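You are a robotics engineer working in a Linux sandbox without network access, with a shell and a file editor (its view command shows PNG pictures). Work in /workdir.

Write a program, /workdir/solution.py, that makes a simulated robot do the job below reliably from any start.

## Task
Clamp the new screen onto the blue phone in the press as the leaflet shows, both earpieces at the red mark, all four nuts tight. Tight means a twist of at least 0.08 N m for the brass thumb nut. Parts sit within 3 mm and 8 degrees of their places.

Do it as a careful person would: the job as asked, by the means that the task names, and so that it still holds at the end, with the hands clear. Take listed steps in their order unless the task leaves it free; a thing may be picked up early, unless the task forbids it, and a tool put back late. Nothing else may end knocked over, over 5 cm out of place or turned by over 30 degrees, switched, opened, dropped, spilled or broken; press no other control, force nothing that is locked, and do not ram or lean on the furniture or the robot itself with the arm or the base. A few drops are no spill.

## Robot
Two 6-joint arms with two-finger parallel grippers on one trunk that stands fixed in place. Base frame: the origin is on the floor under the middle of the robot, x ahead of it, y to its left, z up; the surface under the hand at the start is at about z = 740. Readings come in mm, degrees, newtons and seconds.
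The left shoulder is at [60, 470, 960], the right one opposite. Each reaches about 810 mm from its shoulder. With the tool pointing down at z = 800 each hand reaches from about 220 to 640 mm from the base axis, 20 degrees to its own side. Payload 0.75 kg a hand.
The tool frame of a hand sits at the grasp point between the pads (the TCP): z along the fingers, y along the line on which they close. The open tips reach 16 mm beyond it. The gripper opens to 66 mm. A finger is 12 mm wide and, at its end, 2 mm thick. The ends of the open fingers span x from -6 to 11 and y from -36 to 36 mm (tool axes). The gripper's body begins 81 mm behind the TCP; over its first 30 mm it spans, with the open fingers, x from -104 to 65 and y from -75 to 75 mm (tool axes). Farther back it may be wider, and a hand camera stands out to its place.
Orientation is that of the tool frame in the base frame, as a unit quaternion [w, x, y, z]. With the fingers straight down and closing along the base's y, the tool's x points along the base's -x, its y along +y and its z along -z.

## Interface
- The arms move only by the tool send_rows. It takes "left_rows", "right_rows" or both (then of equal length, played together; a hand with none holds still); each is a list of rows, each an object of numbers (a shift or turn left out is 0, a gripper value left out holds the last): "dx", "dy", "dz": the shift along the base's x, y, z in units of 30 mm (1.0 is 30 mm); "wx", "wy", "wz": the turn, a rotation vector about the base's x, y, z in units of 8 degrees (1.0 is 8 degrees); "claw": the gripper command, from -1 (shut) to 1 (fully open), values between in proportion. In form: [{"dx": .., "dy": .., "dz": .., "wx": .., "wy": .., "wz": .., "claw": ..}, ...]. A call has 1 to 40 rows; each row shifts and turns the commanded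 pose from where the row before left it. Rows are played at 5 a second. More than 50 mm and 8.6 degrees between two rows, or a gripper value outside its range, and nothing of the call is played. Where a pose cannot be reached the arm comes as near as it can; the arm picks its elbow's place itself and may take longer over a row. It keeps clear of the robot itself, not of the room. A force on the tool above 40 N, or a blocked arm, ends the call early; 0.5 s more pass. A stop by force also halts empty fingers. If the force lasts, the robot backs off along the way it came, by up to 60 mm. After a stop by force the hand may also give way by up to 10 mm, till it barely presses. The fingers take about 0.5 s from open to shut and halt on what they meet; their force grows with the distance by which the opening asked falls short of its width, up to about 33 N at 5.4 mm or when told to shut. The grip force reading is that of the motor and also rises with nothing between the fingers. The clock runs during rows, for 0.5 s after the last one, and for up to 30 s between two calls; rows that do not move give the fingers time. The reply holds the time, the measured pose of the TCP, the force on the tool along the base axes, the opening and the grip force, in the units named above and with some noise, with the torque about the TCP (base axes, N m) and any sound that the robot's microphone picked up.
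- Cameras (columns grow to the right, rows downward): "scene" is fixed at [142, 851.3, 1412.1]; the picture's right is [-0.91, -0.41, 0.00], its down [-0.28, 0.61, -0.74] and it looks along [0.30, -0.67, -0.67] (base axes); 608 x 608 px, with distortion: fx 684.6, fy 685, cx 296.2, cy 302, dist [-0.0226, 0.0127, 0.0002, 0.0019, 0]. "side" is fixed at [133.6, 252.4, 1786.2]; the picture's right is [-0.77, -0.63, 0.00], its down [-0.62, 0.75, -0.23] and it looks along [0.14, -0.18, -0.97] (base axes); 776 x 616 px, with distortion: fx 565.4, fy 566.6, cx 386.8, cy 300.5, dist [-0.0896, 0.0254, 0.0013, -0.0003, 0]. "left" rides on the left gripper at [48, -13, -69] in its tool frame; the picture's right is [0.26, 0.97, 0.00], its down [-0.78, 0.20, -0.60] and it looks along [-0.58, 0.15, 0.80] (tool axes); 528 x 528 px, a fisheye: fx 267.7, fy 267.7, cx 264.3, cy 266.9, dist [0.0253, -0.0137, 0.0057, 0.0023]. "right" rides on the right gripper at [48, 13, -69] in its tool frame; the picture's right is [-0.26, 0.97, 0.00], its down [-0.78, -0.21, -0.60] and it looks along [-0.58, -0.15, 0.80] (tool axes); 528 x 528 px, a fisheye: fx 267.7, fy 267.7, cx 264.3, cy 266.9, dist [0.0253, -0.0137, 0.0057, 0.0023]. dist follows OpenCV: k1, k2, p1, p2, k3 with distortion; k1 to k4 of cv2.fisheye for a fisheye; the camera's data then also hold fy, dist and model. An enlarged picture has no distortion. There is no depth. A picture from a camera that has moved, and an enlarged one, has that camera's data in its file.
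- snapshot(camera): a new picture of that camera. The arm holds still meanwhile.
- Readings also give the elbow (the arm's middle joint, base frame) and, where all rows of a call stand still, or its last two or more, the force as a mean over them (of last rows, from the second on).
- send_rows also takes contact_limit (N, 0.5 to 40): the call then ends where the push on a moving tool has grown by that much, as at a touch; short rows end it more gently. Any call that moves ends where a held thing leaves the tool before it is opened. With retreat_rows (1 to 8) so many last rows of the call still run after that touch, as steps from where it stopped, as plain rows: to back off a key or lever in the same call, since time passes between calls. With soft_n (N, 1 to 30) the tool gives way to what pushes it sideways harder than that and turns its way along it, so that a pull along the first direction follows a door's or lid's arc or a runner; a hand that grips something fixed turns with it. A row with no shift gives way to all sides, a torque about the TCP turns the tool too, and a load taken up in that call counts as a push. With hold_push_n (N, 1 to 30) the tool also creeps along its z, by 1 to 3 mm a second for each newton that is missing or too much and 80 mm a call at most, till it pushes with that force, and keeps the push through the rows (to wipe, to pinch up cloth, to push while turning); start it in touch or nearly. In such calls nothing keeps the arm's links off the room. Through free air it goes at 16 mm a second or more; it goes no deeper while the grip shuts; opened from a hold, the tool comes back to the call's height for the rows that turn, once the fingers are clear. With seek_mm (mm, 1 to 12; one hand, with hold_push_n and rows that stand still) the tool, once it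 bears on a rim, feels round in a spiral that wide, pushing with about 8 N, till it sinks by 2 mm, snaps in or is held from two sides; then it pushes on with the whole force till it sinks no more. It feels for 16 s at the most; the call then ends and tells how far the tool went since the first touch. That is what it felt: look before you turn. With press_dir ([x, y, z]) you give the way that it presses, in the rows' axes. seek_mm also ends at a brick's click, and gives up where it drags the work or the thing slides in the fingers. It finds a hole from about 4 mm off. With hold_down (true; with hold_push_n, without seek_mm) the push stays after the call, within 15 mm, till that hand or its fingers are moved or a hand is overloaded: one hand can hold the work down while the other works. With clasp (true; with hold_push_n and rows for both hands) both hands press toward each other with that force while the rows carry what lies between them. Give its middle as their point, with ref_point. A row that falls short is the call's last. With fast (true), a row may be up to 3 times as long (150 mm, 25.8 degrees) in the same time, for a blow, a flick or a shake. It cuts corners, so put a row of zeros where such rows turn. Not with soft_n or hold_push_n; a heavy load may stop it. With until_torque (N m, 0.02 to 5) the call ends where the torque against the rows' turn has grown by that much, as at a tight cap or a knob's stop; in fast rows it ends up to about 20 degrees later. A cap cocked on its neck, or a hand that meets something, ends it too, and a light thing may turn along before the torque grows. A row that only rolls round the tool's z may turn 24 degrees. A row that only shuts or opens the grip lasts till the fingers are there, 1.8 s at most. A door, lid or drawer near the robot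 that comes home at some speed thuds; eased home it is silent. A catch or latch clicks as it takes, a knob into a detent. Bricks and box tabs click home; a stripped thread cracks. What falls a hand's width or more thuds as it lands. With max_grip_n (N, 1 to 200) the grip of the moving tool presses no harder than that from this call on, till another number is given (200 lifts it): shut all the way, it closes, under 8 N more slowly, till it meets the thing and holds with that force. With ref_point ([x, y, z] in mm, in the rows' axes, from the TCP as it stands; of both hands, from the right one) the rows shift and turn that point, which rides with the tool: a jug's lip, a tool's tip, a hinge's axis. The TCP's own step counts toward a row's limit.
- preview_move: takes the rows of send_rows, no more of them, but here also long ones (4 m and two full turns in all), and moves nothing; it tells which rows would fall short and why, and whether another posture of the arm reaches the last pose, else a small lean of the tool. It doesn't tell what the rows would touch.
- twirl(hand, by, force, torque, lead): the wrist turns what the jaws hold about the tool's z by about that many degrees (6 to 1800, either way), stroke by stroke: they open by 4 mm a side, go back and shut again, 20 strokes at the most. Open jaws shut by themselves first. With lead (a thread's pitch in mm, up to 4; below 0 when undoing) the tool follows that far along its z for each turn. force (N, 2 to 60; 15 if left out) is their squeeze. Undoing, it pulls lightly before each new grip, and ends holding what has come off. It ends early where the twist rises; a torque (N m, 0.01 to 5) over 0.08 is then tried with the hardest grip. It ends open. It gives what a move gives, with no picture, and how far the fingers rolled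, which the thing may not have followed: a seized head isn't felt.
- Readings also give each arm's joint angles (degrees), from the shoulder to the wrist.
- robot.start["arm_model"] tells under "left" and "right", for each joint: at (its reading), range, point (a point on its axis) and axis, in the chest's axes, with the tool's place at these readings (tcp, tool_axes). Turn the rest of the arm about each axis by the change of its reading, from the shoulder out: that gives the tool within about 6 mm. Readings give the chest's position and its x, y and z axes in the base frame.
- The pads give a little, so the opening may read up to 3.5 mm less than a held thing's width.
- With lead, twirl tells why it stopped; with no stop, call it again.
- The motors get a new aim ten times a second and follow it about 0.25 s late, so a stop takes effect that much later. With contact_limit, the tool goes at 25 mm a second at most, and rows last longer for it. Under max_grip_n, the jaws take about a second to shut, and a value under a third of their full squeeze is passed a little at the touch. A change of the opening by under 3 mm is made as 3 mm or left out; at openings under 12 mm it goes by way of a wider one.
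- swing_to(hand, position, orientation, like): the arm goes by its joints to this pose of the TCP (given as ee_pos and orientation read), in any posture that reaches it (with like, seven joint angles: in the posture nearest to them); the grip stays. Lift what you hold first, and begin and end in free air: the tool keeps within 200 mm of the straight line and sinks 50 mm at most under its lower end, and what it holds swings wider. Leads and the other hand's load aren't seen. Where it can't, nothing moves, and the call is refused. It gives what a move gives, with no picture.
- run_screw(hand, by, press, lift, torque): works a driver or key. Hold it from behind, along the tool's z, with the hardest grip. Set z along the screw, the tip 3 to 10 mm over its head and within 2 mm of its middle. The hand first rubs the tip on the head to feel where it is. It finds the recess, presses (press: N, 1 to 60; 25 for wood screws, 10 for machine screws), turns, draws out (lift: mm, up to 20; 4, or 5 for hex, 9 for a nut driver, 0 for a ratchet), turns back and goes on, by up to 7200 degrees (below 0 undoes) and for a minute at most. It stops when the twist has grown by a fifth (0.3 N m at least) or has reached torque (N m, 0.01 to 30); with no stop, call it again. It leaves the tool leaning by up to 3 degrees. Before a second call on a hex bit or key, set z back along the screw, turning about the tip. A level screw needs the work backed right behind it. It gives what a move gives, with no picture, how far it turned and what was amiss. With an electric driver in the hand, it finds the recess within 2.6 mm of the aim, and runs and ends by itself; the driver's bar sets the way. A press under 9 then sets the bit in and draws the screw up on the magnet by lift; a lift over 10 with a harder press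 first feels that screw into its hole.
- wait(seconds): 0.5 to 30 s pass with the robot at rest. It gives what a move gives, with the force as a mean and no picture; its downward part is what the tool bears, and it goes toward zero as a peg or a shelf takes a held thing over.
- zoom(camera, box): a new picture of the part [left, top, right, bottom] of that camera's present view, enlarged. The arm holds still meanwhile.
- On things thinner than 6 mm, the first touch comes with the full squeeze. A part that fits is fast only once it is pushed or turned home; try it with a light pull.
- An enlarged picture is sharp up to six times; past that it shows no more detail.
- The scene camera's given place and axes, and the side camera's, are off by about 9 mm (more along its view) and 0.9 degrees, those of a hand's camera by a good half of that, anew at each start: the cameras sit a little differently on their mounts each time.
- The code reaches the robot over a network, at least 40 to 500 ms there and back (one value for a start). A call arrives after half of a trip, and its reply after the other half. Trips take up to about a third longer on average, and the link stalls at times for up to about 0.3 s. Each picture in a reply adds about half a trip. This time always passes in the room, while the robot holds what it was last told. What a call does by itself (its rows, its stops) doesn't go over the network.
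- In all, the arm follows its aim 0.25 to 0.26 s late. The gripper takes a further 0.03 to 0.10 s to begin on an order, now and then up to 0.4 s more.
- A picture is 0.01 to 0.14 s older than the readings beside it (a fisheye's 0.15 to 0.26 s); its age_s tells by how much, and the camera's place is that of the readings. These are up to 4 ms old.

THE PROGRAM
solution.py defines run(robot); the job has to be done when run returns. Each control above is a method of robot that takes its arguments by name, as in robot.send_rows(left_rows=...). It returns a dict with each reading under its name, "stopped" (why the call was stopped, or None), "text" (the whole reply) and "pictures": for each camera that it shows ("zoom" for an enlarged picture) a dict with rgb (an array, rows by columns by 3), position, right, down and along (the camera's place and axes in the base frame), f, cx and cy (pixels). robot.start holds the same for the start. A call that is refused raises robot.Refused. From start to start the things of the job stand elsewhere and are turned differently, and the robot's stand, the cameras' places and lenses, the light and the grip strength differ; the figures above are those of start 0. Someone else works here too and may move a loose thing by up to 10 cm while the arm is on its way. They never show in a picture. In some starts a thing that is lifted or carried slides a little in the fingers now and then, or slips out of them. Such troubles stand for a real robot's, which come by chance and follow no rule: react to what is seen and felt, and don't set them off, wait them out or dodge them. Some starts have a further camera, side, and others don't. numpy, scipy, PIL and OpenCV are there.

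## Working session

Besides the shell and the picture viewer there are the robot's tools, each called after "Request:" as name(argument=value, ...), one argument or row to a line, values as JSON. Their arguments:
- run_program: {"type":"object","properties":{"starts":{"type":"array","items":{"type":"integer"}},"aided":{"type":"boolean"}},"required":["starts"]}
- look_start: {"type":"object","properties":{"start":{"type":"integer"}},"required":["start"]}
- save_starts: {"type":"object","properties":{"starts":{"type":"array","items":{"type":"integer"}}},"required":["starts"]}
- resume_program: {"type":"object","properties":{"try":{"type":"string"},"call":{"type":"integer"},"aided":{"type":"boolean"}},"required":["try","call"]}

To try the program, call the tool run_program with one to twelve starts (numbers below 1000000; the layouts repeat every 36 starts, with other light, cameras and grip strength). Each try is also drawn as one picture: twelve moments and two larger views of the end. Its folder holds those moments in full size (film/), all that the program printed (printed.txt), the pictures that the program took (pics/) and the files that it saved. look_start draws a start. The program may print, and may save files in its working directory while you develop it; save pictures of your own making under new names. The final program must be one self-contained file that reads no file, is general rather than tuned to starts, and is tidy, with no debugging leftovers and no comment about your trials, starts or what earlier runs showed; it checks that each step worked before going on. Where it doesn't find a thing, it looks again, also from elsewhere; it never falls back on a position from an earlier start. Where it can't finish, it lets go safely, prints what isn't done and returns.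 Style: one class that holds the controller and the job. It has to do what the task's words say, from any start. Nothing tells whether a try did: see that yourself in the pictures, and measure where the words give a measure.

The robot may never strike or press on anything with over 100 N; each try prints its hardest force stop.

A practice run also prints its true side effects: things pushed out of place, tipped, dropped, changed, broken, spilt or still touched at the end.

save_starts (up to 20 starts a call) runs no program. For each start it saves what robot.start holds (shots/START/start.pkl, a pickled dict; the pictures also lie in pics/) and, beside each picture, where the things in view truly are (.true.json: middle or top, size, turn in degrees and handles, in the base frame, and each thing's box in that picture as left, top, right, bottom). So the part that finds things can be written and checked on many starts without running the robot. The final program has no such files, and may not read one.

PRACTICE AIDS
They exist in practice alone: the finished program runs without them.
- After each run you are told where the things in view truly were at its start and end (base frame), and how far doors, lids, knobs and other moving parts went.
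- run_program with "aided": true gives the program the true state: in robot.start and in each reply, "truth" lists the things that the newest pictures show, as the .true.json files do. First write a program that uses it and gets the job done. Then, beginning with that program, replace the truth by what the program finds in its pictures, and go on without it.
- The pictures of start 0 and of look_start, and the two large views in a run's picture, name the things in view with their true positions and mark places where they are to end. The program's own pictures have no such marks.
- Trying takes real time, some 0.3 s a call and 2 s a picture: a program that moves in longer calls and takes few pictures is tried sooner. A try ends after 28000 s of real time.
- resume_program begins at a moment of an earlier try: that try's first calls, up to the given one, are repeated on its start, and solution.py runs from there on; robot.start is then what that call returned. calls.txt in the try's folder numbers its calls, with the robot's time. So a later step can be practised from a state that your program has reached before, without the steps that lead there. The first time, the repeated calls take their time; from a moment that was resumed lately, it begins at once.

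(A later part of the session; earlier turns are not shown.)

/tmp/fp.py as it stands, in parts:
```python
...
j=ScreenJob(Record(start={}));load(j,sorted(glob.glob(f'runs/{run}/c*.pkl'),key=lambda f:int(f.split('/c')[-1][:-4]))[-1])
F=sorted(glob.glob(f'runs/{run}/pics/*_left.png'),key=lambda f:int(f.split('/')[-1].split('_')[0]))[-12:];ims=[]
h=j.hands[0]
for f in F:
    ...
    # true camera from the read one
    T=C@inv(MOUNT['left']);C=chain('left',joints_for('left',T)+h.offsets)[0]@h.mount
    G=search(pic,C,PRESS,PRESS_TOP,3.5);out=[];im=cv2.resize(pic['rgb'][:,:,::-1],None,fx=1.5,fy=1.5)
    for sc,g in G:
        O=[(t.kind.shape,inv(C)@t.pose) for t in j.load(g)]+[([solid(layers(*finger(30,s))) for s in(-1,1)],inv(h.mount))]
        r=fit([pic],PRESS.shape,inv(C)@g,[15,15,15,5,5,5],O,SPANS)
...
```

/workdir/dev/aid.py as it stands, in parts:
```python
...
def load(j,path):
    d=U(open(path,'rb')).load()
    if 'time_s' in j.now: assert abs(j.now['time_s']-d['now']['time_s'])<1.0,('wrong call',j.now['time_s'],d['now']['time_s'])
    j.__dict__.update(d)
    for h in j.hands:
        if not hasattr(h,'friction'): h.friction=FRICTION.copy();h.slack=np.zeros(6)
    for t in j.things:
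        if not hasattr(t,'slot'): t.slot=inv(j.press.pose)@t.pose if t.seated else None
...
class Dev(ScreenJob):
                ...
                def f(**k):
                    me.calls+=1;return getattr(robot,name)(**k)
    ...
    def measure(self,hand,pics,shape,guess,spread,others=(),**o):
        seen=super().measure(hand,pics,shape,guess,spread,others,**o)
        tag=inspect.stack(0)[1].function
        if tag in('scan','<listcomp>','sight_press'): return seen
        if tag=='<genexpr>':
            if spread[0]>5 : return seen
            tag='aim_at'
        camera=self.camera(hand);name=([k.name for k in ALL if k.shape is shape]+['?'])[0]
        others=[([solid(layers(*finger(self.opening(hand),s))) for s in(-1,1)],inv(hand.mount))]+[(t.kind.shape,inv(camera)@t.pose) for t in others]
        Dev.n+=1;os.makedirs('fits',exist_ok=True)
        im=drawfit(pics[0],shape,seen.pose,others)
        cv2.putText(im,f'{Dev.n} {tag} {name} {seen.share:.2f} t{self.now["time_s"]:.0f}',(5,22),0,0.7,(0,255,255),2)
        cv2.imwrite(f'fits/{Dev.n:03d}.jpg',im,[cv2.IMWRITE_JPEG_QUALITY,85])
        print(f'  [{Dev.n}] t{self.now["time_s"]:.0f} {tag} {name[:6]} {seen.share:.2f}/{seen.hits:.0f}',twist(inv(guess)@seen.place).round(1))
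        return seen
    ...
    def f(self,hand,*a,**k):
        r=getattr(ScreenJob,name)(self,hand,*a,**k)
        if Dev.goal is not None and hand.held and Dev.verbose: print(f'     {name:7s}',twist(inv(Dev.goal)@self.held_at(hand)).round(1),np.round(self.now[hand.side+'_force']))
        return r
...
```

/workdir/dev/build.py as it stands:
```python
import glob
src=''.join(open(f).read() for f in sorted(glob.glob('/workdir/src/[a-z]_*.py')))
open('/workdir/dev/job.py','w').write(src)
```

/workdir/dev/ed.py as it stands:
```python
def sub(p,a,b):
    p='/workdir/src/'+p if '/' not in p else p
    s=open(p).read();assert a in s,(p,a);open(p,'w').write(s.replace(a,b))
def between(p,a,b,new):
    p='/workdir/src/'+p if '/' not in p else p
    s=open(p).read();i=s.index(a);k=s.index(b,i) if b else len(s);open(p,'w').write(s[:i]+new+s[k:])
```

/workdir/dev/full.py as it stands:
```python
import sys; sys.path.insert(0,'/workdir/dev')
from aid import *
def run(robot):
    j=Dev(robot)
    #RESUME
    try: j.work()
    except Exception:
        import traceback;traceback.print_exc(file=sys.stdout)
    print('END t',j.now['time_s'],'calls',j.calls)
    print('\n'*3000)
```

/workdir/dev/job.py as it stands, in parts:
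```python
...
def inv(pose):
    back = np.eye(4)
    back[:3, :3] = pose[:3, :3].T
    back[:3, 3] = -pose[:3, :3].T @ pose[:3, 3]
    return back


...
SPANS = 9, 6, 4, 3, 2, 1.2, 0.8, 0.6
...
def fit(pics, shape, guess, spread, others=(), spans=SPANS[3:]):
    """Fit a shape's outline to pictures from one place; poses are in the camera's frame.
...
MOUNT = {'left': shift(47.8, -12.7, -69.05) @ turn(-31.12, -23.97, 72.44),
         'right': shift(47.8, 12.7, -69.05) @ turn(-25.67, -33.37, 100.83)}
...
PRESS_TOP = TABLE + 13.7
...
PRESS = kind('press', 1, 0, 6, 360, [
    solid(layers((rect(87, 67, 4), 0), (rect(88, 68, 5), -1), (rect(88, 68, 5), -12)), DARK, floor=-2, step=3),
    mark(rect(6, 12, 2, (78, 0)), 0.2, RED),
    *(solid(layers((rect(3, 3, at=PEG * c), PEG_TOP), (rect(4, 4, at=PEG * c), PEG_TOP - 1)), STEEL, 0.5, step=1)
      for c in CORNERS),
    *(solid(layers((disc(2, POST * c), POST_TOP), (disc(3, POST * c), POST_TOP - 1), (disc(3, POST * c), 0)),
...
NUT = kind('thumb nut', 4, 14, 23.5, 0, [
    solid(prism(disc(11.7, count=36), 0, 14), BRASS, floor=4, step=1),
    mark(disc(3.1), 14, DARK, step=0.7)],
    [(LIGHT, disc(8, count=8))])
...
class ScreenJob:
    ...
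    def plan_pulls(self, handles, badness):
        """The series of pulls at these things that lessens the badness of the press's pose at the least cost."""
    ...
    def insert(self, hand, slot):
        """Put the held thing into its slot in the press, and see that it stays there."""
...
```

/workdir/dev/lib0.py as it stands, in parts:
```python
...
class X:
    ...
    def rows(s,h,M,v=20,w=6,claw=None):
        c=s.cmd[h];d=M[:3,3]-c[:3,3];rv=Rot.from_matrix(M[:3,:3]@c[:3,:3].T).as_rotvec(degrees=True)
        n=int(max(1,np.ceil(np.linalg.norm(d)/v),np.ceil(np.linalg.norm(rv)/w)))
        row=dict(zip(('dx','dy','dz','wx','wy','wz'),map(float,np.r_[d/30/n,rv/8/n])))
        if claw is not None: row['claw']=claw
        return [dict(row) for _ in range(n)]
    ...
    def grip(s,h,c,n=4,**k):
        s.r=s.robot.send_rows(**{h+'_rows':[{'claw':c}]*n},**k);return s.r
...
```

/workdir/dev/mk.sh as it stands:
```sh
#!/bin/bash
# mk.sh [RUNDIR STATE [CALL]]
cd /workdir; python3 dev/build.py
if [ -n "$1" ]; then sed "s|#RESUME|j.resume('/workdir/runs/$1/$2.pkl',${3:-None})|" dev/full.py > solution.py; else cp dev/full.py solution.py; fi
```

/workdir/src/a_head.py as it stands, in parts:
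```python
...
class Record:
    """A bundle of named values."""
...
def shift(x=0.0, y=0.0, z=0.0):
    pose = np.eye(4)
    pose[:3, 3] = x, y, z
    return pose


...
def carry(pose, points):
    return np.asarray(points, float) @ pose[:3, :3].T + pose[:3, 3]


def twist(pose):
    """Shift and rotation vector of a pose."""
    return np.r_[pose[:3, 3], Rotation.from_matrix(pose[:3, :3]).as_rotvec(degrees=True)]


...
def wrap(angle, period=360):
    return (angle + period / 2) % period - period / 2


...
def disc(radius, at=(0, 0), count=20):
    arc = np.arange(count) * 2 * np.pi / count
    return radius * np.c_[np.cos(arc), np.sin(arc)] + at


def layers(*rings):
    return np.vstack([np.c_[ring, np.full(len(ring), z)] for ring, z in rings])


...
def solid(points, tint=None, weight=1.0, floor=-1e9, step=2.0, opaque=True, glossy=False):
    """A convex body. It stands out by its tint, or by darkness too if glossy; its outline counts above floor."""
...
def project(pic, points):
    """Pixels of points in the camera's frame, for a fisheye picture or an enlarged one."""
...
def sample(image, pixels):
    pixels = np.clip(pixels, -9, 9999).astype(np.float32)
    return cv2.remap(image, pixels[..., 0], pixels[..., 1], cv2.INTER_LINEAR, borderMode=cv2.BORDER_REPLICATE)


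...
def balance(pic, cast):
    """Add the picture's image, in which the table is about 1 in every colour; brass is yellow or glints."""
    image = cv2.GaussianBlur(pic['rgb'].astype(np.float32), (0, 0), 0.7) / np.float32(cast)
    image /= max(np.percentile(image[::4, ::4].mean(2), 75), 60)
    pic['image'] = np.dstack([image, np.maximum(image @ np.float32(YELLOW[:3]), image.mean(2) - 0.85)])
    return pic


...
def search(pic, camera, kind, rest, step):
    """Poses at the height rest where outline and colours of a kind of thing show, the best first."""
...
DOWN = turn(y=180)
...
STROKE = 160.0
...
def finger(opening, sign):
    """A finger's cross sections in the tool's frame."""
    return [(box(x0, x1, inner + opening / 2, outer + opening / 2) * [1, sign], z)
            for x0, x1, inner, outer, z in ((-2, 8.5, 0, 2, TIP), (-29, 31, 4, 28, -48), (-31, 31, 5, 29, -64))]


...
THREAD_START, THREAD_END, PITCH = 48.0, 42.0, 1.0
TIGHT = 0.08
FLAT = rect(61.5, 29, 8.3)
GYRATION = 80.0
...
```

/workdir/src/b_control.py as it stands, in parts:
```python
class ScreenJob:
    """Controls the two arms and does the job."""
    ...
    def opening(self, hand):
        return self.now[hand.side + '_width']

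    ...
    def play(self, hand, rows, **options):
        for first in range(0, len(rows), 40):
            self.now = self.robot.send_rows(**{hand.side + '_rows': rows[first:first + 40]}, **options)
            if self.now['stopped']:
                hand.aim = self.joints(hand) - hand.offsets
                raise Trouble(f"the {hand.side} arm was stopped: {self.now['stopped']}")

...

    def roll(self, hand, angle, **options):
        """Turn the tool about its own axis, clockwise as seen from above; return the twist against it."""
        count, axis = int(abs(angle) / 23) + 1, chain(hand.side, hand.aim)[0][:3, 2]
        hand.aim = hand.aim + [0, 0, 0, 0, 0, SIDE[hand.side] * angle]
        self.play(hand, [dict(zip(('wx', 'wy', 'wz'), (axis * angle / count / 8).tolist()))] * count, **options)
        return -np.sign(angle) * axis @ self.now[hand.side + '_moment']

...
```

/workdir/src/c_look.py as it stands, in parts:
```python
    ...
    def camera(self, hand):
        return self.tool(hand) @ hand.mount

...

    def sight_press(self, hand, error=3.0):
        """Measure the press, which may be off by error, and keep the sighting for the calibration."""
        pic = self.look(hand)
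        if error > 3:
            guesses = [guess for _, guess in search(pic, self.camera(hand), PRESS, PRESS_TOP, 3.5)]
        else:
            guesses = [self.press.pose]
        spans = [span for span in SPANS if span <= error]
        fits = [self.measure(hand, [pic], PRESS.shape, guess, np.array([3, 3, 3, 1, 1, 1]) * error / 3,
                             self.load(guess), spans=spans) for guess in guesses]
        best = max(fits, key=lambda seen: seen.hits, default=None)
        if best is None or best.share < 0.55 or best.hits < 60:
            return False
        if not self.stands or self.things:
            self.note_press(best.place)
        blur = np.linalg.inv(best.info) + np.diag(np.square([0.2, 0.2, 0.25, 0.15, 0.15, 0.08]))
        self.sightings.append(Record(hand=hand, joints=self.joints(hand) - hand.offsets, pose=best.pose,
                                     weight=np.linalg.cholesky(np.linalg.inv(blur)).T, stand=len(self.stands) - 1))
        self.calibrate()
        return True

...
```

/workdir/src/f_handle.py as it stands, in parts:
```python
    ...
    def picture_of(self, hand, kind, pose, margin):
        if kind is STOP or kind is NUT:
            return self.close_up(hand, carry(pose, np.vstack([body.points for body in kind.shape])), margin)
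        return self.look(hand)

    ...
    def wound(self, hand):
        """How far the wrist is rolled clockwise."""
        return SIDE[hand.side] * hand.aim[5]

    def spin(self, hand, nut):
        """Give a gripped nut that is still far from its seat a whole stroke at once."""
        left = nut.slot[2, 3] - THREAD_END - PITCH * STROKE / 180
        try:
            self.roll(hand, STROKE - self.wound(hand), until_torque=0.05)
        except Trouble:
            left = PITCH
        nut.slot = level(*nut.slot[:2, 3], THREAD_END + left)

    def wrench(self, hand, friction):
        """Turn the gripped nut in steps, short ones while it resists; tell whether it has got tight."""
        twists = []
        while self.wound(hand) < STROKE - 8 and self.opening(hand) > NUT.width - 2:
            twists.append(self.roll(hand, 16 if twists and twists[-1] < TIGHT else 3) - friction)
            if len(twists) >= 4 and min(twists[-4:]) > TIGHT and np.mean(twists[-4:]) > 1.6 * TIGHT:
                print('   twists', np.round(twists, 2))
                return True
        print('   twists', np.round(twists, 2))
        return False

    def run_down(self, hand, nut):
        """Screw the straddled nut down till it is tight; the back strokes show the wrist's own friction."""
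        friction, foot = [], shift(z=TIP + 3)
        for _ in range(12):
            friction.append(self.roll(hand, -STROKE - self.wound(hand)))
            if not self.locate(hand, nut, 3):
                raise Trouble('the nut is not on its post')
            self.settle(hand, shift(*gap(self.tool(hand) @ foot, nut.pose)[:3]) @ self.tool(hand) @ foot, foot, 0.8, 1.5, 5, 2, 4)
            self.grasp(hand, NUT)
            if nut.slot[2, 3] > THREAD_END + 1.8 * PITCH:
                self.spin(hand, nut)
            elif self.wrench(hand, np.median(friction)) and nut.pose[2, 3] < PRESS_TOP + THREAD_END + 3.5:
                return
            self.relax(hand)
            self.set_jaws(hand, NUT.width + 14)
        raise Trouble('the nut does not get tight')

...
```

```bash
cd /workdir; grep 'shut 22' runs/045_start2/printed.txt | head -3; grep 'shut 22' runs/045_start0/printed.txt | head -3; cat > /tmp/kn.py <<'E'
import sys,glob,json;sys.path.insert(0,'/workdir/dev')
from aid import *
from PIL import Image
def loadpic(f):
    d=json.load(open(f[:-4]+'.json'));d['rgb']=np.array(Image.open(f).convert('RGB'))
    C=np.eye(4);C[:3,0],C[:3,1],C[:3,2],C[:3,3]=d['right'],d['down'],d['along'],d['position'];return d,C
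ims=[]
for f,side in(('043_start7/pics/605_zoom.png','right'),('043_start7/pics/692_zoom.png','left'),('043_start7/pics/644_zoom.png','right'),('043_start7/pics/733_zoom.png','left')):
    pic,C=loadpic('runs/'+f);balance(pic,np.ones(3))
    g=[g for g in NUT.grips if not g.lean][0];guess=inv(MOUNT[side])@inv(g.pose)
    r=fit([pic],NUT.shape,guess,[3,3,3,1,1,.01],[([solid(layers(*finger(22.5,s))) for s in(-1,1)],inv(MOUNT[side]))],SPANS[1:])
    H=MOUNT[side]@r.pose;print(r.share,twist(H).round(1))
    a=np.radians(np.arange(0,360,0.5));rows=[]
    for rad,z in [(x,14) for x in np.arange(9,13,.1)]+[(11.7,z) for z in np.arange(14,3,-.25)]:
        rows.append(np.c_[rad*np.cos(a),rad*np.sin(a),np.full(len(a),z)])
    S=sample(pic['image'],project(pic,carry(r.pose,np.array(rows))))
    p=S[25:30,:,:3].mean((0,2));p=p-cv2.blur(p[None],(21,1))[0];F=np.abs(np.fft.rfft(p));print('teeth',np.argsort(-F)[:4])
    ims.append(cv2.resize(np.uint8(np.clip(S[...,2::-1]*150,0,255)),None,fx=2,fy=2))
cv2.imwrite('/tmp/a.png',np.vstack(ims))
E
python3 /tmp/kn.py
```

```text
   shut 22.3 24.2
   shut 22.7 23.8
   shut 22.7 23.9
   shut 22.6 33.0
   shut 22.2 32.9
   shut 22.6 32.9
0.9180544951040397 [ -1.4   2.5  16.8   0.  179.6  -0.7]
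teeth [34 41 40 36]
0.8653252454690851 [   4.     0.5    7.4    0.  -179.5    0.6]
teeth [36 35 40 34]
0.8888440728017039 [   0.3    1.7   16.7   -0.  -179.3   -0.3]
teeth [33 38 39 36]
0.903862939119919 [  3.9   0.4   8.5  -0.  180.   -0.5]
teeth [34 35 40 37]
```

View /tmp/a.png

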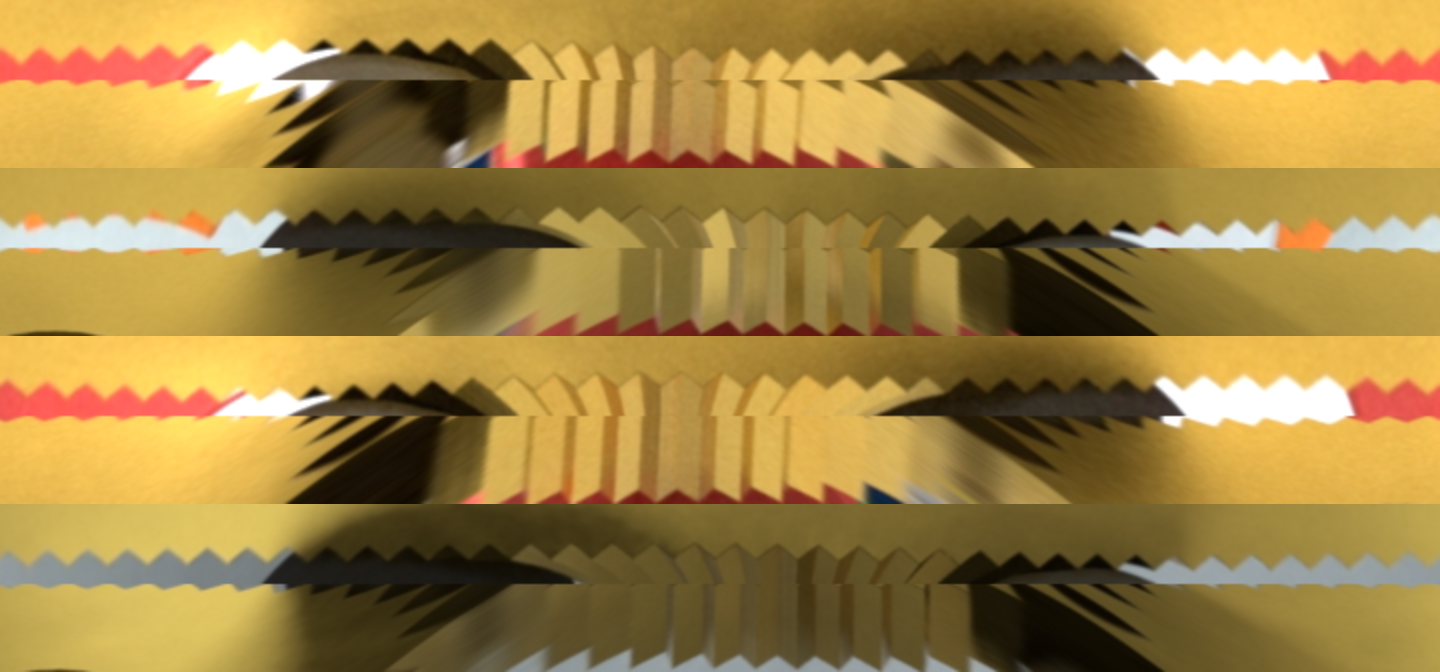

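```bash
cd /workdir && PYTHONPATH=dev python3 - <<'E'
from ed import *
between('f_handle.py','    def wrench(self','    def run_down','''    def knurl(self, hand, nut):
        """The angle at which the teeth of the gripped nut stand in the fingers."""
        pic = self.picture_of(hand, NUT, nut.pose, 15)
        seen = self.measure(hand, [pic], NUT.shape, nut.pose, [2, 2, 1, 0.5, 0.5, 1], spans=SPANS[4:])
        centred = inv(hand.mount) @ shift(*(hand.mount @ seen.pose)[:3, 3]) @ DOWN
        rings = [layers((disc(radius, count=360), NUT.height)) for radius in (10.3, 11.3, 11.6, 11.9)]
        colours = sample(pic['image'], project(pic, carry(centred, rings)))
        notches = np.linalg.norm(colours[1:] - colours[0], axis=2).sum(0)
        return np.angle(np.fft.rfft(notches)[TEETH], deg=True) / TEETH

    def wrench(self, hand, nut, friction):
        """Turn the gripped nut in steps; it is tight once it resists and stays behind the hardest grip."""
        twists, step, angle = [], 4, self.knurl(hand, nut)
        while self.wound(hand) < STROKE - 8 and self.opening(hand) > NUT.width - 2.5:
            felt = self.roll(hand, step, still=1) - friction
            before, angle = angle, self.knurl(hand, nut)
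            slipped = abs(wrap(angle - before, 360 / TEETH)) > 1.8
            self.log_step(hand, step, felt, wrap(angle - before, 360 / TEETH))
            twists, step = (twists + [felt], 4) if slipped else ([], 15)
            if len(twists) >= 3 and np.mean(twists[-3:]) > TIGHT:
                return True
        return False

''')
sub('f_handle.py','THREAD_END + 1.8 * PITCH','THREAD_END + 1.3 * PITCH')
sub('f_handle.py','self.wrench(hand, np.median(friction))','self.wrench(hand, nut, np.median(friction))')
sub('a_head.py','TIGHT = 0.08\n','TEETH, TIGHT = 36, 0.08\n')
sub('b_control.py','def roll(self, hand, angle, **options):','def roll(self, hand, angle, still=0, **options):')
sub('b_control.py',"self.play(hand, [dict(zip(('wx', 'wy', 'wz'), (axis * angle / count / 8).tolist()))] * count, **options)","row = dict(zip(('wx', 'wy', 'wz'), (axis * angle / count / 8).tolist()))\n        self.play(hand, [row] * count + [{}] * still, **options)")
between('/workdir/dev/aid.py','    def wrench(','    def spin','''    def log_step(self,hand,step,felt,slip): self.steps_log.append(f'{felt*100:.0f}/{slip:.1f}')
    def wrench(self,hand,nut,f):
        self.steps_log=[]
        try: r=super().wrench(hand,nut,f)
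        finally: print('   steps',' '.join(self.steps_log))
        print(f"   wrench {r} friction {f:.2f} wound {self.wound(hand):.0f}",self.opening(hand));return r
''')
sub('/workdir/dev/aid.py',"if tag in('scan','<listcomp>','sight_press'): return seen","if tag in('scan','<listcomp>','sight_press','knurl'): return seen")
sub('/workdir/dev/full.py',"print('END t',j.now['time_s'],'calls',j.calls)","print('END t',j.now['time_s'],'calls',j.calls,'cpu',round(time.process_time()),'rss',resource.getrusage(0).ru_maxrss>>10)")
E
python3 dev/build.py; sed -i "s/_left.png/_'+sys.argv[2]+'.png/; s/h=j.hands\[0\]/h=j.hands[sys.argv[2]=='right']/; s/MOUNT\['left'\]/MOUNT[h.side]/; s/chain('left',joints_for('left',T)/chain(h.side,joints_for(h.side,T)/; s/finger(30,s)/finger(66,s)/" /tmp/fp.py; sed -i "s/^cv2.imwrite/ims+=[ims[0]*0]*(12-len(ims))\ncv2.imwrite/" /tmp/fp.py; python3 /tmp/fp.py 048_start2 right
```

```text
1037_right.png [(0.4, [344.0, 89.0, -84.0], np.float64(0.15), 51)]
1040_right.png [(0.52, [364.0, 52.0, 8.0], np.float64(0.99), 157)]
1048_right.png [(0.55, [411.0, 46.0, -173.0], np.float64(0.26), 65), (0.52, [325.0, 17.0, 16.0], np.float64(0.14), 59), (0.47, [338.0, 28.0, 97.0], np.float64(0.23), 42)]
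1052_right.png []
1055_right.png []
1058_right.png [(0.46, [363.0, 52.0, 8.0], np.float64(0.93), 162)]
1059_right.png [(0.46, [363.0, 52.0, 8.0], np.float64(0.99), 161)]
```

View /tmp/a.png

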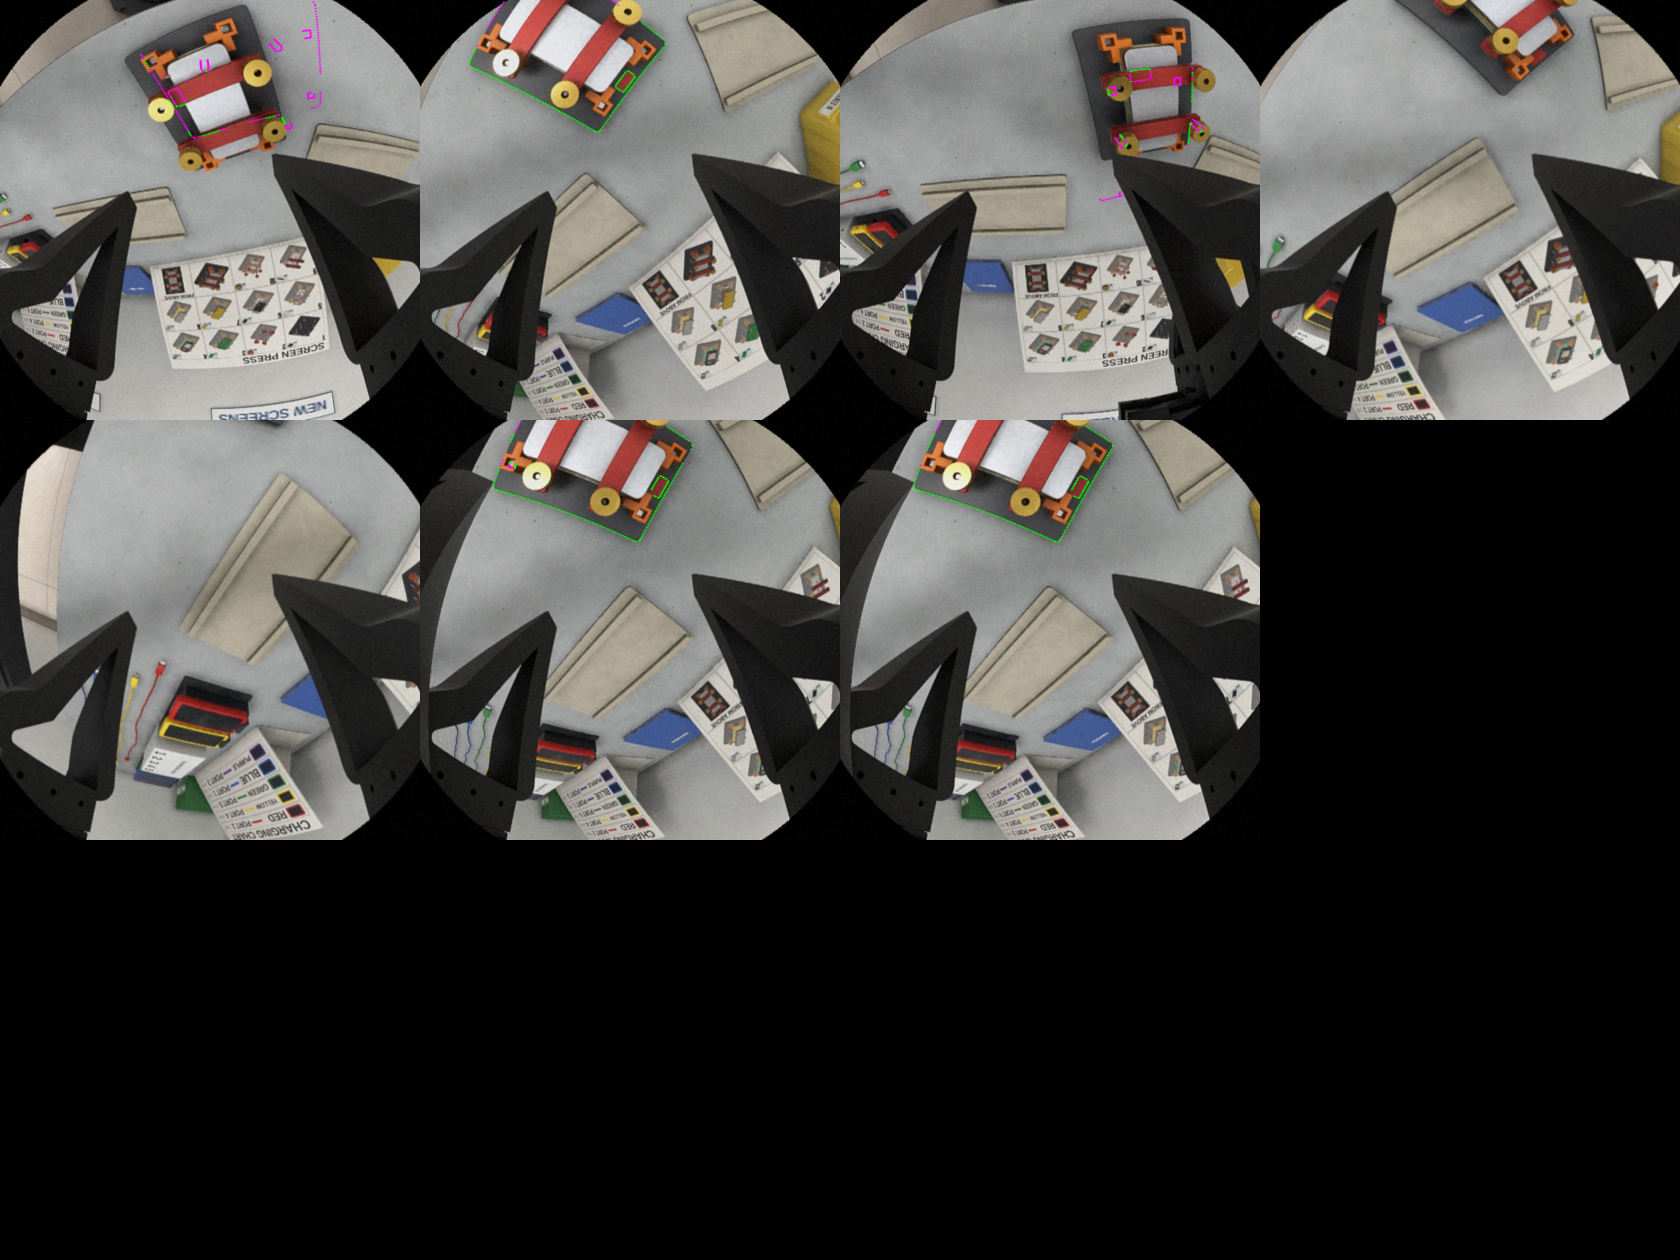

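```bash
cd /workdir && PYTHONPATH=dev python3 - <<'E'
from ed import *
between('c_look.py','        if error > 3:\n            guesses','        spans = [span for span in SPANS if span <= error]\n        fits','''        guesses = self.stands[-1:] + [guess for _, guess in search(pic, self.camera(hand), PRESS, PRESS_TOP, 3.5)]
''')
sub('c_look.py','def sight_press(self, hand, error=3.0):','def sight_press(self, hand, error):')
E
dev/mk.sh; for s in 11 12 16; do grep -v '^\s*$' runs/021_start$s/printed.txt | tail -4 | cut -c1-200; done; free -m; python3 - <<'E'
import sys;sys.path.insert(0,'/workdir/dev')
from aid import *
print(resource.getrusage(0).ru_maxrss>>10)
j=ScreenJob(Record(start={}));load(j,'runs/021_start5/cal.pkl');t=time.process_time()
P=j.plan_pulls([j.press],j.awkwardness);print(len(P),time.process_time()-t,resource.getrusage(0).ru_maxrss>>10)
E
```

```text
    ~~~~~~~^^^^^^^^^^^^^^^^^^^^^^^^^^^^^^^^^^^^^^^^^^^^^^^^^^^^^^^^^^
  File "/workdir/dev/job.py", line 605, in go
    raise Trouble(f'the {hand.side} arm does not reach')
job.Trouble: the right arm does not reach
    ~~~~~~~^^^^^^^^^^^^^^^^^^^^^^^^^^^^^^^^^^^^^^^^^^^^^^^^^^^^^^^^^^
  File "/workdir/dev/job.py", line 605, in go
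    raise Trouble(f'the {hand.side} arm does not reach')
job.Trouble: the right arm does not reach
108.0 [(array([ 0.83, -0.01,  0.01, -0.53, -2.26, -1.33]), array([-3.19,  0.72, -0.27, -0.26,  0.08,  0.15])), (array([-1.51,  0.19, -0.37,  1.31,  1.91, -2.59]), array([ 0.56,  4.43,  1.4 ,  0.04, -0
TROUBLE a thumb nut is not to be found
24 views; corner:0.95/7 corner:0.91/8 corner:0.91/6 corner:0.90/6 clamp :1.00/3 clamp :1.00/5 thumb :1.00/2 thumb :1.00/59 thumb :1.00/3
SAVED cal t 239.8
               total        used        free      shared  buff/cache   available
Mem:            3984         347        3526          13         336        3637
Swap:              0           0           0
96
2 2.51764584 111
```

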